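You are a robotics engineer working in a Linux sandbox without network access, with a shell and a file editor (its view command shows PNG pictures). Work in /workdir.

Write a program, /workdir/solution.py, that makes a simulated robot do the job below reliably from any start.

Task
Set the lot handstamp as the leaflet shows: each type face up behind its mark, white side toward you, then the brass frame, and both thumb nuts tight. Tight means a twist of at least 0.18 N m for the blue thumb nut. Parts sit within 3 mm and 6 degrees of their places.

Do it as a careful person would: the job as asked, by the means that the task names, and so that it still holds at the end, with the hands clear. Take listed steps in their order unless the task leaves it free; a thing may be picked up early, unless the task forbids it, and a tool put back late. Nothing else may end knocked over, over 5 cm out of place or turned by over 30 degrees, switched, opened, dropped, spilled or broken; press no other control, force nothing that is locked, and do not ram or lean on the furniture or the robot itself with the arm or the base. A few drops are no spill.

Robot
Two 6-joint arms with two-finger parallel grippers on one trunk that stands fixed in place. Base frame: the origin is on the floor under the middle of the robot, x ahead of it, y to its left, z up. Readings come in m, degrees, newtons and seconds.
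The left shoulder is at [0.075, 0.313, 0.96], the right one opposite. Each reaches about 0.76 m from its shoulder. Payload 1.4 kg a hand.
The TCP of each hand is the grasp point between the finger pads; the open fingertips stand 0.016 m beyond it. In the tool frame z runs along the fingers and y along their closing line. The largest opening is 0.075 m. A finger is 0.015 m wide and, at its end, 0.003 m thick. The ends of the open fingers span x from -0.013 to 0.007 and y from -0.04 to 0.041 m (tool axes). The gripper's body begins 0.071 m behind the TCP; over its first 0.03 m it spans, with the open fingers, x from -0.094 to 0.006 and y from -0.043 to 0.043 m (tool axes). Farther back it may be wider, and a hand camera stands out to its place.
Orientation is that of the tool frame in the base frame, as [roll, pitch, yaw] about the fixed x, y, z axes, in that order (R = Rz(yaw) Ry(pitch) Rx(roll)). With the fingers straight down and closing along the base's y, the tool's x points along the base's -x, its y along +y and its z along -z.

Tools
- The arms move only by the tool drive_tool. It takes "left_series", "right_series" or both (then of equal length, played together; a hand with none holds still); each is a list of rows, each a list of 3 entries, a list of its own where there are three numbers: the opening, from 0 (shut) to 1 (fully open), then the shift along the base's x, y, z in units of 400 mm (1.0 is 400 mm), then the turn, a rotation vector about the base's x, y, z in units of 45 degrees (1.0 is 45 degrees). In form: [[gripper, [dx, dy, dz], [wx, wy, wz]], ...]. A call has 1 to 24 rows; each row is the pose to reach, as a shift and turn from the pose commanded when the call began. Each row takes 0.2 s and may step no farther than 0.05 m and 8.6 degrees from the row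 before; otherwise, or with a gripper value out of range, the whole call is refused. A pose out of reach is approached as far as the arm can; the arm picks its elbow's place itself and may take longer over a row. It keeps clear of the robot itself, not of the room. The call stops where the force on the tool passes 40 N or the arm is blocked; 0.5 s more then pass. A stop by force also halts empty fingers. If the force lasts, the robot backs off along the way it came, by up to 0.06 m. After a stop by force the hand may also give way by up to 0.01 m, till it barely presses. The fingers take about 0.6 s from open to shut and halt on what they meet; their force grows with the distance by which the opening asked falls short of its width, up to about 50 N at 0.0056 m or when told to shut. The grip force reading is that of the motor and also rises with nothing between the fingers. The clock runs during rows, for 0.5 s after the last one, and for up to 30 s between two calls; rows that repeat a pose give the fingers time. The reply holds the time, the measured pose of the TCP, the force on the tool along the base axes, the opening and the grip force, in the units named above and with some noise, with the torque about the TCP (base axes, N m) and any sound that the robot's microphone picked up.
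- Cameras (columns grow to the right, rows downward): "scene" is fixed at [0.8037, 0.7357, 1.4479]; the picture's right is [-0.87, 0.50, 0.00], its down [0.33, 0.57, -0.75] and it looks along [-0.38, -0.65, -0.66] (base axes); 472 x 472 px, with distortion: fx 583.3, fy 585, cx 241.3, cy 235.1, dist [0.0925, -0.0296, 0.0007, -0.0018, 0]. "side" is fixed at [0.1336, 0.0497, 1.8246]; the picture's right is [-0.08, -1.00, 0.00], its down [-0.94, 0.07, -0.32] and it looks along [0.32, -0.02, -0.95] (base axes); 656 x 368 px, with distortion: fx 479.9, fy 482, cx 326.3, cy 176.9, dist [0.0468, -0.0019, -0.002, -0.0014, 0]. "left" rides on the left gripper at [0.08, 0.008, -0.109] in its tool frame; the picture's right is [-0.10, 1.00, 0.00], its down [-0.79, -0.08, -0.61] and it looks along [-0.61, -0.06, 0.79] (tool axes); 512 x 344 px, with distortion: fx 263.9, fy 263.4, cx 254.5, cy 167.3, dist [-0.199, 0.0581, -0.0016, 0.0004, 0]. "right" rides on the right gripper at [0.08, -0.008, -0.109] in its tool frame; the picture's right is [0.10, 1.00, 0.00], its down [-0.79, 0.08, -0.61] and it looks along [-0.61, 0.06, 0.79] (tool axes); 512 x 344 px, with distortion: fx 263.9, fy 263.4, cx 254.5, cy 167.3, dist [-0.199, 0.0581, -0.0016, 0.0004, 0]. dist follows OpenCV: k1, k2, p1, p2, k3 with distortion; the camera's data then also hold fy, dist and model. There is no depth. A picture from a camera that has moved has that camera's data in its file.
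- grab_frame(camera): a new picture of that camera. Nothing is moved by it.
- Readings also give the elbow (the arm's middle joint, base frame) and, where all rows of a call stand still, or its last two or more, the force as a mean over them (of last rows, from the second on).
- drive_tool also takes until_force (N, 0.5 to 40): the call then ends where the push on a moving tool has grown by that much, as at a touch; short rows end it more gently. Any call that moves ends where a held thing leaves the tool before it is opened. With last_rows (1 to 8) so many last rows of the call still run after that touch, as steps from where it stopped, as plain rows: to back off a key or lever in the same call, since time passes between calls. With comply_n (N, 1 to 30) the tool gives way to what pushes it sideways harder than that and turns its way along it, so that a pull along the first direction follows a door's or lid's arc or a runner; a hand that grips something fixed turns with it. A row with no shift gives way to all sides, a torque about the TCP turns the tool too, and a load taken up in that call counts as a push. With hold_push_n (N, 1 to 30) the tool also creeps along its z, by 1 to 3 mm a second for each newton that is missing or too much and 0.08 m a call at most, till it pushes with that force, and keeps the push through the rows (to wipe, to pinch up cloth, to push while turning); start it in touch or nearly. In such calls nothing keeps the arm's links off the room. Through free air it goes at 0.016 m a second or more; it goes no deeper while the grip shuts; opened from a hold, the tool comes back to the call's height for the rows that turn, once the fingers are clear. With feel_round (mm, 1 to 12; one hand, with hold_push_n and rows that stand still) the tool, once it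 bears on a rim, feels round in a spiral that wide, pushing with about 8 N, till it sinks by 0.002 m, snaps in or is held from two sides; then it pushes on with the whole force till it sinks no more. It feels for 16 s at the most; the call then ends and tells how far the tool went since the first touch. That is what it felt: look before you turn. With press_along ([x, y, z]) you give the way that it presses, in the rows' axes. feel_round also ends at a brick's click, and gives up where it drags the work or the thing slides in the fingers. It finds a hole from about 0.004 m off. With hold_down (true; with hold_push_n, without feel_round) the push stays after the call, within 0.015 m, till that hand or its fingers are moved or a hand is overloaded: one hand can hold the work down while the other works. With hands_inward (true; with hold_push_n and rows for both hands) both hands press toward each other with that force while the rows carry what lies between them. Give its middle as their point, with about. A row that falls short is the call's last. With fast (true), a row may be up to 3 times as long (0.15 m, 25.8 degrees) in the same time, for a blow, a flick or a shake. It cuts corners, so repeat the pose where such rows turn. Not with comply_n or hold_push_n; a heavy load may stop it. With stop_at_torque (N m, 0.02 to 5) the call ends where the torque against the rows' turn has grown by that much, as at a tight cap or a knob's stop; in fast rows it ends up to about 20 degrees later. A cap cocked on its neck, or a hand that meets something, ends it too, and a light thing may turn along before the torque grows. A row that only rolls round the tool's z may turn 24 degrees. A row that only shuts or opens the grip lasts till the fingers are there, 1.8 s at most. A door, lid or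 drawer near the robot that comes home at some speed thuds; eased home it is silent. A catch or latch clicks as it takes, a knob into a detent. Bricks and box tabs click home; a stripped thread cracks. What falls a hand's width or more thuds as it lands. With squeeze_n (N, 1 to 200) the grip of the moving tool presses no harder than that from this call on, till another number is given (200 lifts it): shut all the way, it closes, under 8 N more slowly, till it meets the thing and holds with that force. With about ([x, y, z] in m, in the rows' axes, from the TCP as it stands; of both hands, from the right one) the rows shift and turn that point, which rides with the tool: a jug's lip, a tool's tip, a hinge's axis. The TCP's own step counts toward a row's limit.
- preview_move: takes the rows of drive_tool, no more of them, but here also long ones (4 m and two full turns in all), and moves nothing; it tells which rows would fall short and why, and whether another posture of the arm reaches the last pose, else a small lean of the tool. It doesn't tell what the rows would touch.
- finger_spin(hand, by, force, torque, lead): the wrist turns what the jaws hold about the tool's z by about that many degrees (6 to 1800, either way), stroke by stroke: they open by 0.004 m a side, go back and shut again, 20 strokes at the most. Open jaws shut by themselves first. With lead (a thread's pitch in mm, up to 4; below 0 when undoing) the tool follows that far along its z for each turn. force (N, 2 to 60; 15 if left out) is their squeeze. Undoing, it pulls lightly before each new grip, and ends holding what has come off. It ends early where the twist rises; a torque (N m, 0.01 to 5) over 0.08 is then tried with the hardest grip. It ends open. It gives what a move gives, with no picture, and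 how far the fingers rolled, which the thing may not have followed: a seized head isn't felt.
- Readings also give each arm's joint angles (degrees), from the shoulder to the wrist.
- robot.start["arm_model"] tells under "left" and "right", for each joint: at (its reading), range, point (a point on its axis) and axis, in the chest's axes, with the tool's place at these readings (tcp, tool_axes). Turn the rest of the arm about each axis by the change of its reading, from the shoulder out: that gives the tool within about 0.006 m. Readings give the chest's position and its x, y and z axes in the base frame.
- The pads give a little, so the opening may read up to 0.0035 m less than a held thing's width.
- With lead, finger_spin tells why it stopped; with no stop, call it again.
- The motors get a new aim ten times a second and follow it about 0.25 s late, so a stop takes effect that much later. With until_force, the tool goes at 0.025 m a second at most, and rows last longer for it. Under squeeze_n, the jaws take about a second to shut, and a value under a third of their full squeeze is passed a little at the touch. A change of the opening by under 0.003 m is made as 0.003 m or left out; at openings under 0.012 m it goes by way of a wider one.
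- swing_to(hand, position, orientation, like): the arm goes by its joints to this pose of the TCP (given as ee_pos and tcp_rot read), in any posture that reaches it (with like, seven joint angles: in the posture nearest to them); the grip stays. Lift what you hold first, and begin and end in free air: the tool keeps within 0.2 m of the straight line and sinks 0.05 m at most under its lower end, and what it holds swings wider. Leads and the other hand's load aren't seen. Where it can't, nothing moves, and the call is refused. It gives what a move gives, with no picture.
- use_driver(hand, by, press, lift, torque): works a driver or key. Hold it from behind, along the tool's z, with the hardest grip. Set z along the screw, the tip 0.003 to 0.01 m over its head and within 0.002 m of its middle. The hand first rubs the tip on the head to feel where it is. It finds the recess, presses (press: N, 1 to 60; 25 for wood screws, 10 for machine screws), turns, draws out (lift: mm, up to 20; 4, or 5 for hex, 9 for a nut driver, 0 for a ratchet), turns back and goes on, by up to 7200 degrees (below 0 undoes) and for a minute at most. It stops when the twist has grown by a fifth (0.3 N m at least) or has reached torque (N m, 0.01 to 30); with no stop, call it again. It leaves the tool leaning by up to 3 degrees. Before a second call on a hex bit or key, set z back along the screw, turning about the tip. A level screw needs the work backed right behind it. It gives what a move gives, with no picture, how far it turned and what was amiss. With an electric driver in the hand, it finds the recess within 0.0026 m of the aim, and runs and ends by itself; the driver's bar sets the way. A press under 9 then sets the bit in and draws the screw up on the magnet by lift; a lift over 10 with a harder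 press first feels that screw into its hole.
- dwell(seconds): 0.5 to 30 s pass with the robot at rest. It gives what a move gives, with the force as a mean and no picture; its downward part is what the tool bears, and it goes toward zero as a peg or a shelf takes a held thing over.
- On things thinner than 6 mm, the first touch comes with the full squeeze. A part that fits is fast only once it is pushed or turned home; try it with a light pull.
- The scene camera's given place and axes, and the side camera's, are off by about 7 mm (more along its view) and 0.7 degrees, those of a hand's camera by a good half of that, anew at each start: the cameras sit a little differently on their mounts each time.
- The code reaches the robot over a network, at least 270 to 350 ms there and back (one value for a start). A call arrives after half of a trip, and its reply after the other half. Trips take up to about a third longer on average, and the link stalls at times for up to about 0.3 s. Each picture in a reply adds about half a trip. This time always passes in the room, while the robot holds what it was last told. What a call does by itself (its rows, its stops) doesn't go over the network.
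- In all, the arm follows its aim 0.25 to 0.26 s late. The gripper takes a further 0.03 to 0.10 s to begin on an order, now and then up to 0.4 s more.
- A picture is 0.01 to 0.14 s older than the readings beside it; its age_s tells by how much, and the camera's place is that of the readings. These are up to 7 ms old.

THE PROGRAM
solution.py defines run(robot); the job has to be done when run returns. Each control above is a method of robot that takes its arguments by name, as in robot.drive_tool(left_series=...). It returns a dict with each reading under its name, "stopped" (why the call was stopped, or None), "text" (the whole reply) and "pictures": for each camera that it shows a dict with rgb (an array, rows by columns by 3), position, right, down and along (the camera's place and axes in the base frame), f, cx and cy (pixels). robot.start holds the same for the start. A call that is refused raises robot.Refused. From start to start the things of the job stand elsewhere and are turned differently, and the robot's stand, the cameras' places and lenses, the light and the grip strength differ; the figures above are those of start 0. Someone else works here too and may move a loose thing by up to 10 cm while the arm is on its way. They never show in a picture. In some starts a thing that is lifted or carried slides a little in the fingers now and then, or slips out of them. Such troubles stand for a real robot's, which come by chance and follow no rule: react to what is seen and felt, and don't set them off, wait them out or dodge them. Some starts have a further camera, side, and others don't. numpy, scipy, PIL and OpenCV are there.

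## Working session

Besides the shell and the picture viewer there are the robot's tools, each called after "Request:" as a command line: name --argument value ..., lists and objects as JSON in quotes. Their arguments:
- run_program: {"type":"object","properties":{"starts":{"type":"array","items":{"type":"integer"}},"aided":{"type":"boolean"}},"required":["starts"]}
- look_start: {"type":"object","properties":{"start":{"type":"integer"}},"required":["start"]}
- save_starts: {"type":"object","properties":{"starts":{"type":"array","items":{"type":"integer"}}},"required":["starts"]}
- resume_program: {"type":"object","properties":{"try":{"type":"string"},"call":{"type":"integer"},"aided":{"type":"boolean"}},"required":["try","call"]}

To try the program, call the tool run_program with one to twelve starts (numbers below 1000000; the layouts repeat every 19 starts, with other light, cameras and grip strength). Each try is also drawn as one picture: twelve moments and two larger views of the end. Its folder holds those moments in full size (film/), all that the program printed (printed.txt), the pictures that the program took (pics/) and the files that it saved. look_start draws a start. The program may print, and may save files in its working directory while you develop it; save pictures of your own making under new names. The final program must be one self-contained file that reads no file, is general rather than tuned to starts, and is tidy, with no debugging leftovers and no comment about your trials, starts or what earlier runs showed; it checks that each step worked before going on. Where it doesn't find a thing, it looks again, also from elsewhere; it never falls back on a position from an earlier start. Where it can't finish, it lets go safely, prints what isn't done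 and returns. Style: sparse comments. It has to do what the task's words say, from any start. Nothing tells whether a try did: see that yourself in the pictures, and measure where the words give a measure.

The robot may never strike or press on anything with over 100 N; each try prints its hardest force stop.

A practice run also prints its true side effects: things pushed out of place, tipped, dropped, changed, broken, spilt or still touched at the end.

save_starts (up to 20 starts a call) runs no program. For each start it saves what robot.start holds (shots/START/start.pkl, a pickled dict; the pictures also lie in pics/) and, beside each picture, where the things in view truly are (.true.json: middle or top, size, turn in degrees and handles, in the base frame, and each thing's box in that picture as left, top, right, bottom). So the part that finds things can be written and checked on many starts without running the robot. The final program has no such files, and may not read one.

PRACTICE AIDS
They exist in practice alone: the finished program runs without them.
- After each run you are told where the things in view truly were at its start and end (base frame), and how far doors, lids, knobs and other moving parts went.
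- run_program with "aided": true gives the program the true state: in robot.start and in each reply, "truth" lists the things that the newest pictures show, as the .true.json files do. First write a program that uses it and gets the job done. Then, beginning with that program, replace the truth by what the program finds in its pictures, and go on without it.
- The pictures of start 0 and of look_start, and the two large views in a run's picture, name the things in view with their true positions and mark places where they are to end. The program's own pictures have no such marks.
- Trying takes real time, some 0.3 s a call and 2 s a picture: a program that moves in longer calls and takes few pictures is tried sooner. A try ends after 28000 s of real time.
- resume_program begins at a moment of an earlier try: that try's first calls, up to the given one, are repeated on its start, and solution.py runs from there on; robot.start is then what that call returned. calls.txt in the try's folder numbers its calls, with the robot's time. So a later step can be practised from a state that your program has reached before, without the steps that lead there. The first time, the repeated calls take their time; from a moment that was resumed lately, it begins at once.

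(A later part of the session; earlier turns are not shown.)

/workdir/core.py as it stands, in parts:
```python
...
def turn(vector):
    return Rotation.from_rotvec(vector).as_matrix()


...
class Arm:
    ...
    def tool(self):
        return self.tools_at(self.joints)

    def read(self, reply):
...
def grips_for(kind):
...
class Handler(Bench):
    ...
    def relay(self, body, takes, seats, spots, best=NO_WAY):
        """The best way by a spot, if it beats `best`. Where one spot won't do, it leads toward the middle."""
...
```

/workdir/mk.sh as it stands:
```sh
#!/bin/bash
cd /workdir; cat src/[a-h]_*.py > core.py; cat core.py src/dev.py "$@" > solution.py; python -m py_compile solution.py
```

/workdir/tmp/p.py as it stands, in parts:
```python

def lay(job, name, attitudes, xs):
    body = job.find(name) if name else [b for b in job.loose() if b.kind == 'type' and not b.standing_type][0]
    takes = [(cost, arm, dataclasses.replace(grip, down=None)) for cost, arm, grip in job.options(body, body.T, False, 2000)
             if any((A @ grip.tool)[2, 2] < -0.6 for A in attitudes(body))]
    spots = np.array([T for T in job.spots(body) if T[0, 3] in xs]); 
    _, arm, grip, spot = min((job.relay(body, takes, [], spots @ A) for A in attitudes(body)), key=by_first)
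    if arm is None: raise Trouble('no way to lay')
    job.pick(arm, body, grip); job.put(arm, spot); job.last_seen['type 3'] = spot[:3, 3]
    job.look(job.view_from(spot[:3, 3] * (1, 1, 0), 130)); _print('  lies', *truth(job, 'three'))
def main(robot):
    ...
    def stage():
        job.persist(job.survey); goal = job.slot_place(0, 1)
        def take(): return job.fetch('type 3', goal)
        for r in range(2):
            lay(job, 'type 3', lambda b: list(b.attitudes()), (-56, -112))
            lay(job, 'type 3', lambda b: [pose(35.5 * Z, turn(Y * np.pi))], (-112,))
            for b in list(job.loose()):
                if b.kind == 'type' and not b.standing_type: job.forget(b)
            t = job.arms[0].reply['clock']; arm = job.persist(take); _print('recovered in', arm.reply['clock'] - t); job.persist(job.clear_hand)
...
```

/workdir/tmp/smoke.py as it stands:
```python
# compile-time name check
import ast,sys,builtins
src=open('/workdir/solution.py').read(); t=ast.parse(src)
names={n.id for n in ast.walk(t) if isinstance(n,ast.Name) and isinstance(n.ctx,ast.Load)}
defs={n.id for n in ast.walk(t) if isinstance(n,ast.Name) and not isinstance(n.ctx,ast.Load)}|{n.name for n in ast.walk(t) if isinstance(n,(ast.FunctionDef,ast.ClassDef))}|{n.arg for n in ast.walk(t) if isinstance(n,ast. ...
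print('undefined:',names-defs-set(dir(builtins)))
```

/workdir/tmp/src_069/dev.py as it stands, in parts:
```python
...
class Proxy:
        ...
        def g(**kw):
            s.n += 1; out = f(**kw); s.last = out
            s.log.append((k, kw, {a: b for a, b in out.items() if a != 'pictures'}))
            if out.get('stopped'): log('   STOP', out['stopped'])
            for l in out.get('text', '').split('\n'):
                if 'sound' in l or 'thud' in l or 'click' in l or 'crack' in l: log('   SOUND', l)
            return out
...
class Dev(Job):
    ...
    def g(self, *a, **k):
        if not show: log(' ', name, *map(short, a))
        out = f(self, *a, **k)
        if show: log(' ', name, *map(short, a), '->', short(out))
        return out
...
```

```bash
cd /workdir; python - <<'E'
s=open('tmp/p.py').read()
s=s.replace("def lay(job, name, attitudes, xs):","def lay(job, name, attitudes, xs, seats=()):").replace("job.relay(body, takes, [], spots @ A)","job.relay(body, takes, seats, spots @ A)")
s=s.replace("(-56, -112))","(-56, -112), [(0, a, g) for a in job.arms for g in grips_for('type') if g.cost == 15 and g.spare == 14 and g.tool[2, 2] > 0.62])")
s=s.replace("turn(Y * np.pi))], (-112,))","turn(Y * np.pi))], (-112, -56))")
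open('tmp/p.py','w').write(s)
E
./mk.sh src/x14.py tmp/p.py; cat tmp/p.py
```

```text
def lay(job, name, attitudes, xs, seats=()):
    body = job.find(name) if name else [b for b in job.loose() if b.kind == 'type' and not b.standing_type][0]
    takes = [(cost, arm, dataclasses.replace(grip, down=None)) for cost, arm, grip in job.options(body, body.T, False, 2000)
             if any((A @ grip.tool)[2, 2] < -0.6 for A in attitudes(body))]
    spots = np.array([T for T in job.spots(body) if T[0, 3] in xs]); 
    _, arm, grip, spot = min((job.relay(body, takes, seats, spots @ A) for A in attitudes(body)), key=by_first)
    if arm is None: raise Trouble('no way to lay')
    job.pick(arm, body, grip); job.put(arm, spot); job.last_seen['type 3'] = spot[:3, 3]
    job.look(job.view_from(spot[:3, 3] * (1, 1, 0), 130)); _print('  lies', *truth(job, 'three'))
def main(robot):
    job = Dev(robot)
    def stage():
        job.persist(job.survey); goal = job.slot_place(0, 1)
        def take(): return job.fetch('type 3', goal)
        for r in range(2):
            lay(job, 'type 3', lambda b: list(b.attitudes()), (-56, -112), [(0, a, g) for a in job.arms for g in grips_for('type') if g.cost == 15 and g.spare == 14 and g.tool[2, 2] > 0.62])
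            lay(job, 'type 3', lambda b: [pose(35.5 * Z, turn(Y * np.pi))], (-112, -56))
            for b in list(job.loose()):
                if b.kind == 'type' and not b.standing_type: job.forget(b)
            t = job.arms[0].reply['clock']; arm = job.persist(take); _print('recovered in', arm.reply['clock'] - t); job.persist(job.clear_hand)
    finish(job, stage)
```

Request:
run_program --starts '[405,414]' --aided true

```text
start 405: the program ran to its end; ended at 611 s after 214 calls; force stops 0; side effects: none; picture: runs/073_start405/film.png
truly, at the start (base frame, m): figure nine type middle [0.383, 0.205, 0.74], turned -90.0 degrees; figure two type middle [0.383, 0.117, 0.74], turned -90.0 degrees; letter l type middle [0.383, 0.073, 0.74], turned -90.0 degrees; figure three type middle [0.445, 0.161, 0.74], turned -90.0 degrees; figure seven type middle [0.445, 0.117, 0.74], turned -90.0 degrees; figure four type middle [0.445, 0.073, 0.74], turned -90.0 degrees; letter t type middle [0.383, -0.361, 0.74], turned -90.0 degrees; letter o type middle [0.383, -0.405, 0.74], turned -90.0 degrees; brass clamp frame middle [0.543, -0.313, 0.738], turned -90.0 degrees; blue thumb nut middle [0.453, -0.295, 0.728], turned -90.0 degrees; blue thumb nut middle [0.453, -0.365, 0.728], turned -90.0 degrees; packing carton front flap middle [0.47, 0.365, 0.87], turned to 6.0 degrees (shut -90.0, open 60.0); packing carton left flap middle [0.53, 0.45, 0.866], turned to 7.0 degrees (shut -90.0, open 60.0); packing carton back flap middle [0.589, 0.365, 0.87], turned to 4.0 degrees (shut -90.0, open 60.0); packing carton right flap middle [0.53, 0.28, 0.866], turned to 5.0 degrees (shut -90.0, open 60.0); packing carton middle [0.53, 0.365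, 0.773], turned -90.0 degrees
truly, at the end (base frame, m): figure nine type middle [0.383, 0.205, 0.74], turned -90.0 degrees; figure two type middle [0.383, 0.117, 0.74], turned -90.0 degrees; letter l type middle [0.383, 0.073, 0.74], turned -90.0 degrees; figure three type middle [0.37, -0.102, 0.74], turned -90.0 degrees; figure seven type middle [0.445, 0.117, 0.74], turned -90.0 degrees; figure four type middle [0.445, 0.073, 0.74], turned -90.0 degrees; letter t type middle [0.383, -0.361, 0.74], turned -90.0 degrees; letter o type middle [0.383, -0.405, 0.74], turned -90.0 degrees; brass clamp frame middle [0.543, -0.313, 0.738], turned -90.0 degrees; blue thumb nut middle [0.453, -0.295, 0.728], turned -90.0 degrees; blue thumb nut middle [0.453, -0.365, 0.728], turned -90.0 degrees; packing carton front flap middle [0.47, 0.365, 0.87], turned to 6.0 degrees (shut -90.0, open 60.0); figure one type middle [0.383, -0.317, 0.74], turned -90.0 degrees; packing carton left flap middle [0.53, 0.45, 0.866], turned to 7.0 degrees (shut -90.0, open 60.0); dispatch card middle [0.43, 0.6, 0.71], turned -87.0 degrees; letter f type middle [0.383, -0.273, 0.74], turned -90.0 degrees
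truly, parts that move: packing carton front flap turns from -90 (shut) to 60 (open) degrees: 6 at the start, 6 to 6 on the way, 6 at the end; packing carton left flap turns from -90 (shut) to 60 (open) degrees: 7 at the start, 7 to 7 on the way, 7 at the end; packing carton back flap turns from -90 (shut) to 60 (open) degrees: 4 at the start, 4 to 4 on the way, 4 at the end; packing carton right flap turns from -90 (shut) to 60 (open) degrees: 5 at the start, 5 to 5 on the way, 5 at the end
  lies [-109.   -3.   -5.] y212 t90
  lies [-112.   -1.    6.] y210 t180
Trouble: the type ? is not where it was
Trouble: the type ? is not where it was
Trouble: the type ? is not where it was
Trouble: a pose was out of reach
Trouble: a pose was out of reach
recovered in 545.2
Stopped: something holds the right hand back
Not done: type L, type O, type T, type 4, type 7, type 2, type 9, type 3, the brass frame, a tight thumb nut, a tight thumb nut

start 414: the program ran to its end; ended at 586 s after 257 calls; force stops 0; side effects: none; picture: runs/073_start414/film.png
truly, at the start (base frame, m): figure nine type middle [0.433, 0.305, 0.74], turned -90.0 degrees; figure two type middle [0.433, 0.217, 0.74], turned -90.0 degrees; letter l type middle [0.433, 0.173, 0.74], turned -90.0 degrees; figure three type middle [0.495, 0.261, 0.74], turned -90.0 degrees; figure seven type middle [0.495, 0.217, 0.74], turned -90.0 degrees; figure four type middle [0.495, 0.173, 0.74], turned -90.0 degrees; letter t type middle [0.433, -0.261, 0.74], turned -90.0 degrees; letter o type middle [0.433, -0.305, 0.74], turned -90.0 degrees; brass clamp frame middle [0.593, -0.213, 0.738], turned -90.0 degrees; blue thumb nut middle [0.503, -0.195, 0.728], turned -90.0 degrees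; blue thumb nut middle [0.503, -0.265, 0.728], turned -90.0 degrees; packing carton front flap middle [0.52, 0.465, 0.87], turned to 6.0 degrees (shut -90.0, open 60.0); packing carton left flap middle [0.58, 0.55, 0.866], turned to 7.0 degrees (shut -90.0, open 60.0); packing carton right flap middle [0.58, 0.38, 0.866], turned to 5.0 degrees (shut -90.0, open 60.0); packing carton middle [0.58, 0.465, 0.773], turned -90.0 degrees; packing carton back flap middle [0.639, 0.465, 0.87], turned to 4.0 degrees (shut -90.0, open 60.0)
truly, at the end (base frame, m): figure nine type middle [0.433, 0.305, 0.74], turned -90.0 degrees; figure two type middle [0.433, 0.217, 0.74], turned -90.0 degrees; letter l type middle [0.433, 0.173, 0.74], turned -90.0 degrees; figure three type middle [0.421, -0.002, 0.74], turned -90.0 degrees; figure seven type middle [0.495, 0.217, 0.74], turned -90.0 degrees; figure four type middle [0.495, 0.173, 0.74], turned -90.0 degrees; letter t type middle [0.433, -0.261, 0.74], turned -90.0 degrees; letter o type middle [0.433, -0.305, 0.74], turned -90.0 degrees; brass clamp frame middle [0.593, -0.213, 0.738], turned -90.0 degrees; blue thumb nut middle [0.503, -0.195, 0.728], turned -90.0 degrees; blue thumb nut middle [0.503, -0.265, 0.728], turned -90.0 degrees; packing carton front flap middle [0.52, 0.465, 0.87], turned to 6.0 degrees (shut -90.0, open 60.0); packing carton left flap middle [0.58, 0.55, 0.866], turned to 7.0 degrees (shut -90.0, open 60.0); letter e type middle [0.433, 0.261, 0.74], turned -90.0 degrees; packing carton right flap middle [0.58, 0.38, 0.866], turned to 5.0 degrees (shut -90.0, open 60.0); figure five type middle [0.495, 0.305, 0.74], turned -90.0 degrees
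truly, parts that move: packing carton front flap turns from -90 (shut) to 60 (open) degrees: 6 at the start, 6 to 6 on the way, 6 at the end; packing carton left flap turns from -90 (shut) to 60 (open) degrees: 7 at the start, 7 to 7 on the way, 7 at the end; packing carton right flap turns from -90 (shut) to 60 (open) degrees: 5 at the start, 5 to 5 on the way, 5 at the end; packing carton back flap turns from -90 (shut) to 60 (open) degrees: 4 at the start, 4 to 4 on the way, 4 at the end
  lies [-55. 121.  10.] y237 t100
  lies [-54.   0.  18.] y210 t180
Trouble: something holds the left hand back
recovered in 190.8
  lies [-56. 119.  10.] y239 t100
  lies [-56.   0.  18.] y210 t180
recovered in 139.39999999999998
Not done: type L, type O, type T, type 4, type 7, type 2, type 9, type 3, the brass frame, a tight thumb nut, a tight thumb nut
```

```bash
cd /workdir; tail -n +22 runs/073_start405/trace.txt | cut -c1-200 | head -120
```

```text
    k011 r t51 0.76 [-0.2 0.2 -0.4 | -0.1 -0.1 0.1] E:67/37 2:60/64 9:63/22 5:38/8 3:92/22 4:94/165 7:75/53  
    k012 r t54 0.81 [0.0 -0.3 -0.9 | -0.2 0.1 -0.1] 3:52/53 7:86/98 held [16.4 259.6 42.6 | -0.4 -0.1 1.6]  TRUE[ 0.6 -0.7 -0.3] y-1 t1/0
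  put right [-103.1 -15.4 -5.1 | -87.8 -23.5 23.5]
    k013 r t61 0.84 [-0.7 0.6 -2.3 | 0.5 -0.2 -0.5] block:87/393 3:87/52 held [-105.6 -13.8 25.7 | -86.5 -22.8 22.4]  TRUE[ 0.1 -0.7 -0.1] y-50 t89/89
    k014 r t68 0.87 [0.1 -0.2 -0.5 | 0.0 0.1 -0.1] block:91/510 3:86/72  
  view_from [-103.1  -15.4   -0. ] 130
    k015 r t74 0.80 [-0.7 -0.5 0.7 | -0.1 0.1 0.3] block:88/342  
  pick right type 3[-100.9 -18.2 -5.1 | -87.6 -24.4 24.4] y90 t130 c15.0
    k016 r t80 0.78 [1.9 0.3 -0.1 | 0.3 0.3 0.0] block:89/397 3:69/76  
    k017 r t84 0.76 [0.3 -0.8 1.1 | -0.0 0.0 -0.0] block:88/316 3:78/79  
     send 2 [-97.8 -18.3 8.3 | 42.1 -23.6 116.1] F[-0.1, 0.4, 1.0] M[-0.03, -0.01, 0.01] o23.1 f16
    k018 r t89 0.76 [0.1 -1.3 0.6 | 0.1 0.1 -0.1] block:89/251 3:97/52  
    k019 r t92 0.81 [0.6 0.9 -1.2 | 0.1 0.1 0.1] block:91/369 3:33/17 held [-100.1 -14.4 38.8 | -87.0 -24.8 24.7]  TRUE[ 0.4 -2.7  1. ] y-13 t90/90
  put right [-112.0 0.0 23.5 | 173.9 46.6 -0.0]
    k020 r t97 0.89 [-0.2 2.0 1.2 | 0.6 -0.6 -0.0] block:91/518 3:25/52 held [-112.0 3.3 59.6 | -173.4 -46.7 -0.9]  TRUE[-0.1  0.5  2.1] y-0 t179/179
    k021 r t104 0.90 [0.7 -0.8 -0.7 | 0.0 -0.1 -0.2] block:90/515 3:94/57  
  view_from [-112.    0.    0.] 130
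    k022 r t110 0.82 [-1.1 -0.9 -0.5 | -0.3 -0.0 0.2] block:87/334  
checkpoint c62 call 62
  view_from [-112.5   -1.2   15. ] 90
    k023 r t112 0.83 [-0.6 -0.1 0.1 | 0.0 -0.0 -0.1] block:85/341  
   spot type 0.00 type ? mid[-108.7   -2.3    7.7] t158 TRUE 3[-112.   -1.    6.] y210 t180
   stock +type ?[-114.3 1.4 24.2 | -18.0 160.8 -20.2]
  view_from [-108.4   -2.5    6.8] 55 None -75.1 0
    k024 r t120 0.87 [-0.0 -0.5 0.9 | 0.1 -0.1 -0.0] block:90/537 ?:28/71  
   spot type 0.00 TRUE 3[-112.   -1.    6.] y210 t180
   stock -type ?[-114.3 1.4 24.2 | -18.0 160.8 -20.2]
  view_from [-120    0   15] 90
    k025 r t137 0.82 [0.7 -0.4 -0.4 | 0.0 0.1 -0.2] block:85/339  
   spot type 0.00 type ? mid[-109.3   -0.9    5.8] t180 TRUE 3[-112.   -1.    6.] y210 t180
   stock +type ?[-109.2 -0.9 23.5 | 45.4 -173.9 -0.1]
  view_from [-109.3   -0.9    4.8] 55 None 29.3 4
    k026 r t146 0.75 [-0.7 -1.3 0.7 | 0.0 0.1 -0.2] block:81/234 ?:70/56  
   spot type 0.00 type ? mid[-111.2   -1.1    5.9] t179! TRUE 3[-112.   -1.    6.] y210 t180
   stock -type ?[-111.1 -0.9 22.8 | 43.9 -172.4 2.3] +type ?[-111.5 -1.1 23.6 | -44.3 173.5 -0.4]!
  pick left type ?[-111.5 -1.1 23.6 | -44.3 173.5 -0.4] y180 t140 c15.0
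    k027 l t185 0.62 [-2.3 6.7 -5.6 | 1.6 1.5 0.0] block:79/197 ?:38/54  
   stock -type ?[-111.5 -1.1 23.6 | -44.3 173.5 -0.4]
>> Trouble: the type ? is not where it was
  clear_hand
     send 4 [-105.7 12.4 103.0 | -52.3 -10.5 -142.9] F[-0.1, -0.1, -0.2] M[-0.01, -0.04, 0.02] o28.1 f0
  view_from [-112.5   -1.2   15. ] 90
    k028 l t194 0.81 [-2.3 -2.0 -0.2 | -0.2 -0.5 0.2] block:77/344  
   spot type 0.00 type ? mid[-99.4  -1.   -1.6] t99 TRUE 3[-112.   -1.    6.] y210 t180
   stock +type ?[-115.9 -6.9 1.3 | -126.5 -21.6 -107.5]
  view_from [-98.5  -0.7  -1.7] 55 None 109.1 0
    k029 l t200 0.77 [-1.9 0.2 -0.5 | 0.0 -0.2 -0.2] block:79/367 ?:23/27  
   spot type 0.00 type ? mid[-111.4    0.     7.4] t165 TRUE 3[-112.   -1.    6.] y210 t180
   stock -type ?[-115.9 -6.9 1.3 | -126.5 -21.6 -107.5] +type ?[-114.5 3.5 24.6 | 112.5 120.6 -2.0]
  view_from [-111.2   -0.2    6.5] 55 None 273.0 0
    k030 l t212 0.84 [0.9 1.1 -0.6 | -0.0 -0.1 0.1] block:87/394 ?:33/36  
   spot type 0.00 type ? mid[-114.    -4.7   13.1] t114 TRUE 3[-112.   -1.    6.] y210 t180
   stock -type ?[-114.5 3.5 24.6 | 112.5 120.6 -2.0] +type ?[-109.6 10.8 20.4 | 80.8 108.0 -81.3]
  view_from [-114.2   -5.6   12.7] 55 None 401.1 4
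    k031 l t230 0.72 [-0.1 -0.6 -0.1 | -0.0 -0.0 0.1] block:70/235 ?:12/51  
   spot type 0.00 type ? mid[-112.2   -1.7    5.9] t179 TRUE 3[-112.   -1.    6.] y210 t180
   stock -type ?[-109.6 10.8 20.4 | 80.8 108.0 -81.3] +type ?[-112.4 -1.4 23.6 | -43.5 174.1 -1.8]
  view_from [-112.2   -1.7    4.9] 55 None 208.1 8
    k032 l t238 0.79 [-2.3 -1.4 -0.1 | 0.0 -0.0 -0.3] block:74/226 ?:79/42  
   spot type 0.00 type ? mid[-112.    -1.2    6. ] t178! TRUE 3[-112.   -1.    6.] y210 t180
   stock -type ?[-112.4 -1.1 23.7 | -43.3 173.2 -0.1] +type ?[-112.6 -1.3 23.7 | -43.4 172.8 -0.0]!
  pick left type ?[-112.6 -1.3 23.7 | -43.4 172.8 -0.0] y180 t140 c15.0
    k033 l t265 0.70 [3.2 1.9 1.7 | -0.4 -0.1 0.0] block:82/126 ?:77/63  
    k034 l t268 0.67 [2.6 1.4 -1.3 | -0.3 -0.0 0.4] block:68/305 ?:51/94  
   stock -type ?[-112.9 -0.2 23.3 | -42.7 172.3 1.2]
>> Trouble: the type ? is not where it was
  clear_hand
     send 4 [-102.3 7.0 85.3 | -50.1 -11.6 -143.7] F[-0.5, -0.2, -0.1] M[0.02, -0.01, -0.02] o28.3 f0
  view_from [-112.5   -1.2   15. ] 90
    k035 l t279 0.78 [-3.7 -2.1 -1.1 | 0.0 0.0 0.3] block:71/233  
   spot type 0.00 type ? mid[-216.1  111.2   -2.9] t30 TRUE 3[-112.   -1.    6.] y210 t180
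   stock +type ?[-211.2 103.7 -18.3 | -14.9 -27.8 -56.4]
  view_from [-216.3  111.6   -2.1] 55 None 32.0 0
    k036 l t287 0.76 [2.0 -2.0 2.5 | -0.3 -0.3 -0.4] block:71/65 ?:47/19  
   spot type 0.00 type ? mid[-219.2  110.8   -3.7] t34 TRUE 3[-112.   -1.    6.] y210 t180
  view_from [-219.5  111.2   -2.9] 55 None 121.0 4
    k037 r t307 0.75 [0.8 -0.1 0.0 | -0.1 -0.0 0.1] block:70/12 ?:64/6  
   spot type 0.00 TRUE 3[-112.   -1.    6.] y210 t180
   stock -type ?[-213.3 102.8 -18.4 | -14.6 -32.3 -56.3]
  view_from [-120    0   15] 90
    k038 r t314 0.80 [-0.9 2.5 -1.0 | 0.2 0.0 0.2] block:84/325  
   spot type 0.00 type ? mid[-111.8   -1.     5.9] t179 TRUE 3[-112.   -1.    6.] y210 t180
   stock +type ?[-112.1 -1.0 23.6 | -42.6 173.9 -0.3]
  view_from [-111.8   -1.     4.9] 55 None 117.5 0
    k039 r t321 0.79 [-0.6 0.1 -0.3 | -0.1 -0.0 0.2] block:91/260 ?:42/68  
   spot type 0.00 type ? mid[-111.6   -1.     5.8] t179! TRUE 3[-112.   -1.    6.] y210 t180
   stock -type ?[-112.1 -1.0 23.6 | -42.6 173.9 -0.3] +type ?[-111.7 -0.9 23.6 | -44.8 173.9 -0.6]!
  pick left type ?[-111.7 -0.9 23.6 | -44.8 173.9 -0.6] y180 t140 c15.0
    k040 l t356 0.64 [2.4 1.8 1.3 | -0.1 -0.3 -0.1] block:86/140 ?:60/70  
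    k041 l t358 0.70 [1.6 0.8 -2.1 | -0.3 -0.0 0.3] block:65/320 ?:54/64  
   stock -type ?[-112.5 0.2 23.2 | -44.2 173.4 0.3]
>> Trouble: the type ? is not where it was
  clear_hand
     send 4 [-101.7 6.3 86.7 | -51.6 -13.1 -143.3] F[-1.1, 0.6, 0.4] M[0.0, -0.01, 0.02] o28.3 f0
  view_from [-112.5   -1.2   15. ] 90
    k042 l t368 0.71 [-2.9 -1.1 -1.2 | 0.0 0.1 -0.2] block:70/262  
   spot type 0.00 type ? mid[-198.1    4.5   12.9] t50 TRUE 3[-112.   -1.    6.] y210 t180
   stock +type ?[-191.1 -7.0 1.5 | -7.5 -55.9 -94.8]
  view_from [-198.5    5.1   13.6] 55 None -24.2 0
    k043 l t375 0.68 [-0.2 -0.7 0.7 | -0.1 0.0 -0.2] block:59/48 ?:4/44  
   spot type 0.00 type ? mid[-111.2   -1.     5.9] t179 TRUE 3[-112.   -1.    6.] y210 t180
   stock -type ?[-191.1 -7.0 1.5 | -7.5 -55.9 -94.8] +type ?[-111.3 -0.6 23.7 | 42.0 -174.9 2.0]
  view_from [-111.2   -1.     5. ] 55 None 27.0 0
    k044 l t385 0.72 [-0.2 0.6 -1.3 | 0.2 0.1 0.3] block:67/220 ?:94/49  
   spot type 0.00 type ? mid[-111.8   -1.     6. ] t178! TRUE 3[-112.   -1.    6.] y210 t180
   stock -type ?[-112.1 -0.6 23.4 | 44.1 -172.1 2.0] +type ?[-111.5 -0.5 23.8 | 43.6 -173.2 1.8]!
  pick left type ?[-111.5 -0.5 23.8 | 43.6 -173.2 1.8] y180 t135 c9.0
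>> Trouble: a pose was out of reach
  clear_hand
     send 4 [-138.1 -7.5 106.7 | 5.5 -24.2 19.9] F[0.7, 0.3, -0.7] M[0.0, 0.0, -0.02] o28.1 f0
  pick right type ?[-111.5 -0.5 23.8 | 43.6 -173.2 1.8] y0 t140 c15.0
    k045 r t441 0.73 [0.4 -2.0 1.4 | -0.0 0.0 -0.4] block:76/332 ?:61/69  
    k046 r t446 0.72 [0.0 -0.0 0.4 | 0.1 -0.1 0.1] block:75/251 ?:79/80  
     send 2 [-122.6 -8.6 26.5 | 10.2 -37.0 29.6] F[0.2, -0.6, -0.9] M[0.02, 0.0, -0.01] o13.2 f17
    k047 r t453 0.72 [-0.7 0.5 0.4 | -0.0 -0.0 0.2] block:77/193 ?:47/33  
    k048 r t455 0.77 [0.1 0.4 -0.2 | -0.0 -0.1 0.0] block:80/267 ?:97/35 held [-109.9 -0.2 69.2 | 47.6 -172.4 0.6]  TRUE[0.2 0.4 0.6] y-1 t180/179
  put right [-112.0 -57.1 1.3 | -76.1 -76.1 -64.6]
>> Trouble: a pose was out of reach
  clear_hand
     send 3 [-130.2 -14.8 81.9 | 13.4 -31.3 20.3] F[-0.4, 0.2, 0.3] M[0.02, 0.0, 0.0] o13.2 f17
```

```bash
cd /workdir; tail -n 22 runs/073_start405/trace.txt | cut -c1-200; grep -n -B8 -A4 "holds the left" runs/073_start414/trace.txt | cut -c1-200; grep -n "holds the" -B14 -A3 src/d_arm.py
```

```text
done take clock 565 cpu 218
checkpoint c192 call 192
  clear_hand
     send 3 [-114.5 118.5 65.8 | 0.4 0.7 150.0] F[0.9, -0.2, 0.6] M[-0.01, -0.03, 0.0] o15.5 f16
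     send 4 [-114.4 117.7 104.8 | 0.6 1.3 149.9] F[-0.2, 0.0, -0.7] M[0.01, 0.01, -0.05] o15.5 f16
    k064 r t569 0.76 [0.2 1.3 -0.2 | 0.1 -0.1 0.2] 3:83/47 held [-114.0 118.1 69.7 | -0.5 0.7 60.0]  TRUE[ 0.9 -0.3  0.6] y0 t1/1
  put right [-56.0 0.0 0.0 | 0.0 0.0 0.0]
    k065 r t573 0.87 [-1.2 0.1 -0.5 | -0.0 0.2 0.2] block:87/574 3:76/53 held [-59.4 -1.6 32.3 | -0.1 0.5 0.3]  TRUE[ 0.3 -0.5  0.9] y-0 t0/0
    k066 r t580 0.83 [-0.6 -0.0 -0.9 | -0.0 0.1 0.1] block:91/512 3:64/89  
done clear_hand clock 580 cpu 1
  pick right type 3[-58.6 -1.6 -0.0 | 0.0 -0.0 -0.6] y-90 t40 c5.2
    k067 r t594 0.85 [-1.6 0.6 -1.0 | -0.3 0.0 0.1] block:93/336 3:70/63  
    k068 r t597 0.91 [-0.4 0.8 0.0 | 0.0 -0.0 0.0] block:89/404 3:82/71  
     settle 1.2 [-0.7 -0.0 -8.0 | -0.6 -0.1 0.2] F[-2.1, -1.5, 5.4] M[-0.66, -0.17, -0.28] o29.4 f0
>> Stopped: something holds the right hand back
checkpoint c211 call 211
  clear_hand
     send 4 [-59.5 -13.5 81.2 | 31.3 32.2 -86.3] F[0.0, 0.3, -0.6] M[0.0, -0.01, -0.01] o29.6 f0
done clear_hand clock 607 cpu 0
checkpoint c213 call 213
done park clock 611 cpu 0
>> Not done: type L, type O, type T, type 4, type 7, type 2, type 9, type 3, the brass frame, a tight thumb nut, a tight thumb nut
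49-  view_from [-57.5   0.1  18. ] 55 None 31.8 4
50-    k025 l t147 0.78 [1.6 1.7 -1.5 | 0.0 0.2 0.3] block:82/328 ?:82/55  
51-   spot type 0.00 type ? mid[-53.2   0.6  18.1] t177! TRUE 3[-54.   0.  18.] y210 t180
52-   stock -type ?[-54.9 0.4 36.2 | 43.8 -170.2 1.8] +type ?[-53.9 0.4 35.8 | -45.6 171.5 0.1]!
53-  pick left type ?[-53.9 0.4 35.8 | -45.6 171.5 0.1] y180 t130 c9.0
54-    k026 l t185 0.87 [2.7 1.8 -0.4 | 0.1 0.3 0.2] block:90/581 ?:97/57  
55-    k027 l t188 0.89 [0.3 0.4 0.2 | 0.0 0.1 0.1] block:88/670 ?:97/83  
56-     settle 1.2 [-1.3 1.3 -7.8 | -0.3 0.9 0.2] F[-0.1, -0.6, 1.4] M[-0.06, 0.18, -0.01] o29.6 f0
57:>> Trouble: something holds the left hand back
58-  clear_hand
59-     send 4 [-63.0 -4.3 69.6 | 68.4 19.1 -136.0] F[0.3, -1.6, -1.5] M[0.02, -0.05, 0.0] o26.6 f0
60-  pick left type ?[-54.2 0.4 34.9 | -46.4 171.4 0.9] y180 t130 c9.0
61-    k028 l t226 0.86 [-1.3 -0.8 -0.9 | 0.1 0.1 -0.1] block:88/602 ?:79/69  
284-        return self.follow(self.line(self.tool, goal, pace), **options)
285-
286-    def settle(self, goal, within, tries=3):
287-        """Repeats small moves till the readings put the tool at the goal."""
288-        miss = 0
289-        for _ in range(tries):
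290-            if miss > 3:
291-                self.tremble([goal] * 2, fade=4)
292-            else:
293-                self.slide(goal)
294-            miss = np.abs(gap(goal, self.tool)[:3]).max()
295-            if miss < within:
296-                break
297-        if miss > 7:
298:            raise Trouble('something holds the %s hand back' % self.side)
299-
300-    def aim_for(self, tool):
301-        q = self.joints_for(tool)[0]
```

```bash
cd /workdir; ./mk.sh; python tmp/unused.py; cp core.py solution.py; cp core.py tmp/core_074.py; python tmp/smoke.py; head -30 solution.py; grep -n -i "truth\|open(\|pickle\|debug\|trial\|/workdir\|imwrite\|np.load\|np.save" solution.py; grep -n "#" solution.py | cut -c1-150 | head -70
```

```text
unused: ['_', '__len__', '__post_init__']
long: [] trailing: [] 2417
undefined: set()
"""Sets the lot handstamp: eight types, the brass frame and two thumb nuts.

Lengths are in mm. The work frame lies on the stamp board under the middle of
the block, with x away from the robot, y to its left and z up.
"""
import collections
import contextlib
import dataclasses
import functools
import itertools
import operator

import cv2
import numpy as np
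from numpy.linalg import inv, norm, solve
from scipy.spatial.transform import Rotation

DEG = np.pi / 180
X, Y, Z = np.eye(3)
by_first = operator.itemgetter(0)


class Trouble(Exception):
    """A step did not work and has to be begun anew."""


class Unseen(Trouble):
    """A picture could not be made out."""


31:# ---------------------------------------------------------------- geometry
88:# ------------------------------------------------------------------- model
101:# Strokes of the type faces, as (y, x) pairs.
119:# Rough colours of upward faces and of flanks.
329:# For seeking a fallen part: its maker, its telling material, the least patch of that, the point which such
330:# a patch shows, the steps of the search, and groups of attitudes to begin from.
341:# A finger's outline in the tool frame: x, thickness outward from its pad, z.
347:# Sections across a finger: z, least x, thickness.
373:# ------------------------------------------------------------------ vision
661:# ----------------------------------------------------------------- finding
750:    # The table's yellow falls on the flanks of what lies on it.
855:# -------------------------------------------------------------------- arms
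865:# Points of the hand, and how far ahead they have to stay of the robot's middle to clear its chest.
867:# The arm follows badly with its elbow straighter than this.
892:        # The held thing in the tool frame: as it was taken, after it has slid, and as last seen.
1162:# ---------------------------------------------------------------- planning
1205:            # A type that lies is held askew and rights itself the last bit as it is set down.
1212:            # In a narrow place it is taken as it can be, and laid down elsewhere.
1217:            # One that stands on its head is taken by its foot.
1226:        # A nut on its edge is let go tipped and rights itself; one that lies upside down is first stood on its edge.
1239:        # Far away the frame is only reached with the hand leaning across it.
1245:        # Where it has fallen it may have to be taken by one of its long bars, or by an end.
1290:# ------------------------------------------------------------------- bench
1325:    # Moving
1345:                # Beside the leaflet the way bends outward.
1369:            # A stop of the other arm also changes what this one is commanded.
1395:    # Seeing
1712:    # Getting to know the place
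1764:# ---------------------------------------------------------------- handling
1770:# A type enters the slot tipped forward by this many degrees.
2061:                # The thread has caught it.
2068:# --------------------------------------------------------------------- job
2071:# Twists in N m that count as tight, stroke by stroke; they allow for the friction in the readings.
2125:                # A type that has slid in the fingers seems too high or too far along.
2309:            # A nut that was taken too low must not be lifted off its stud.
2375:            # One that somebody else has shifted stays where it is.
```

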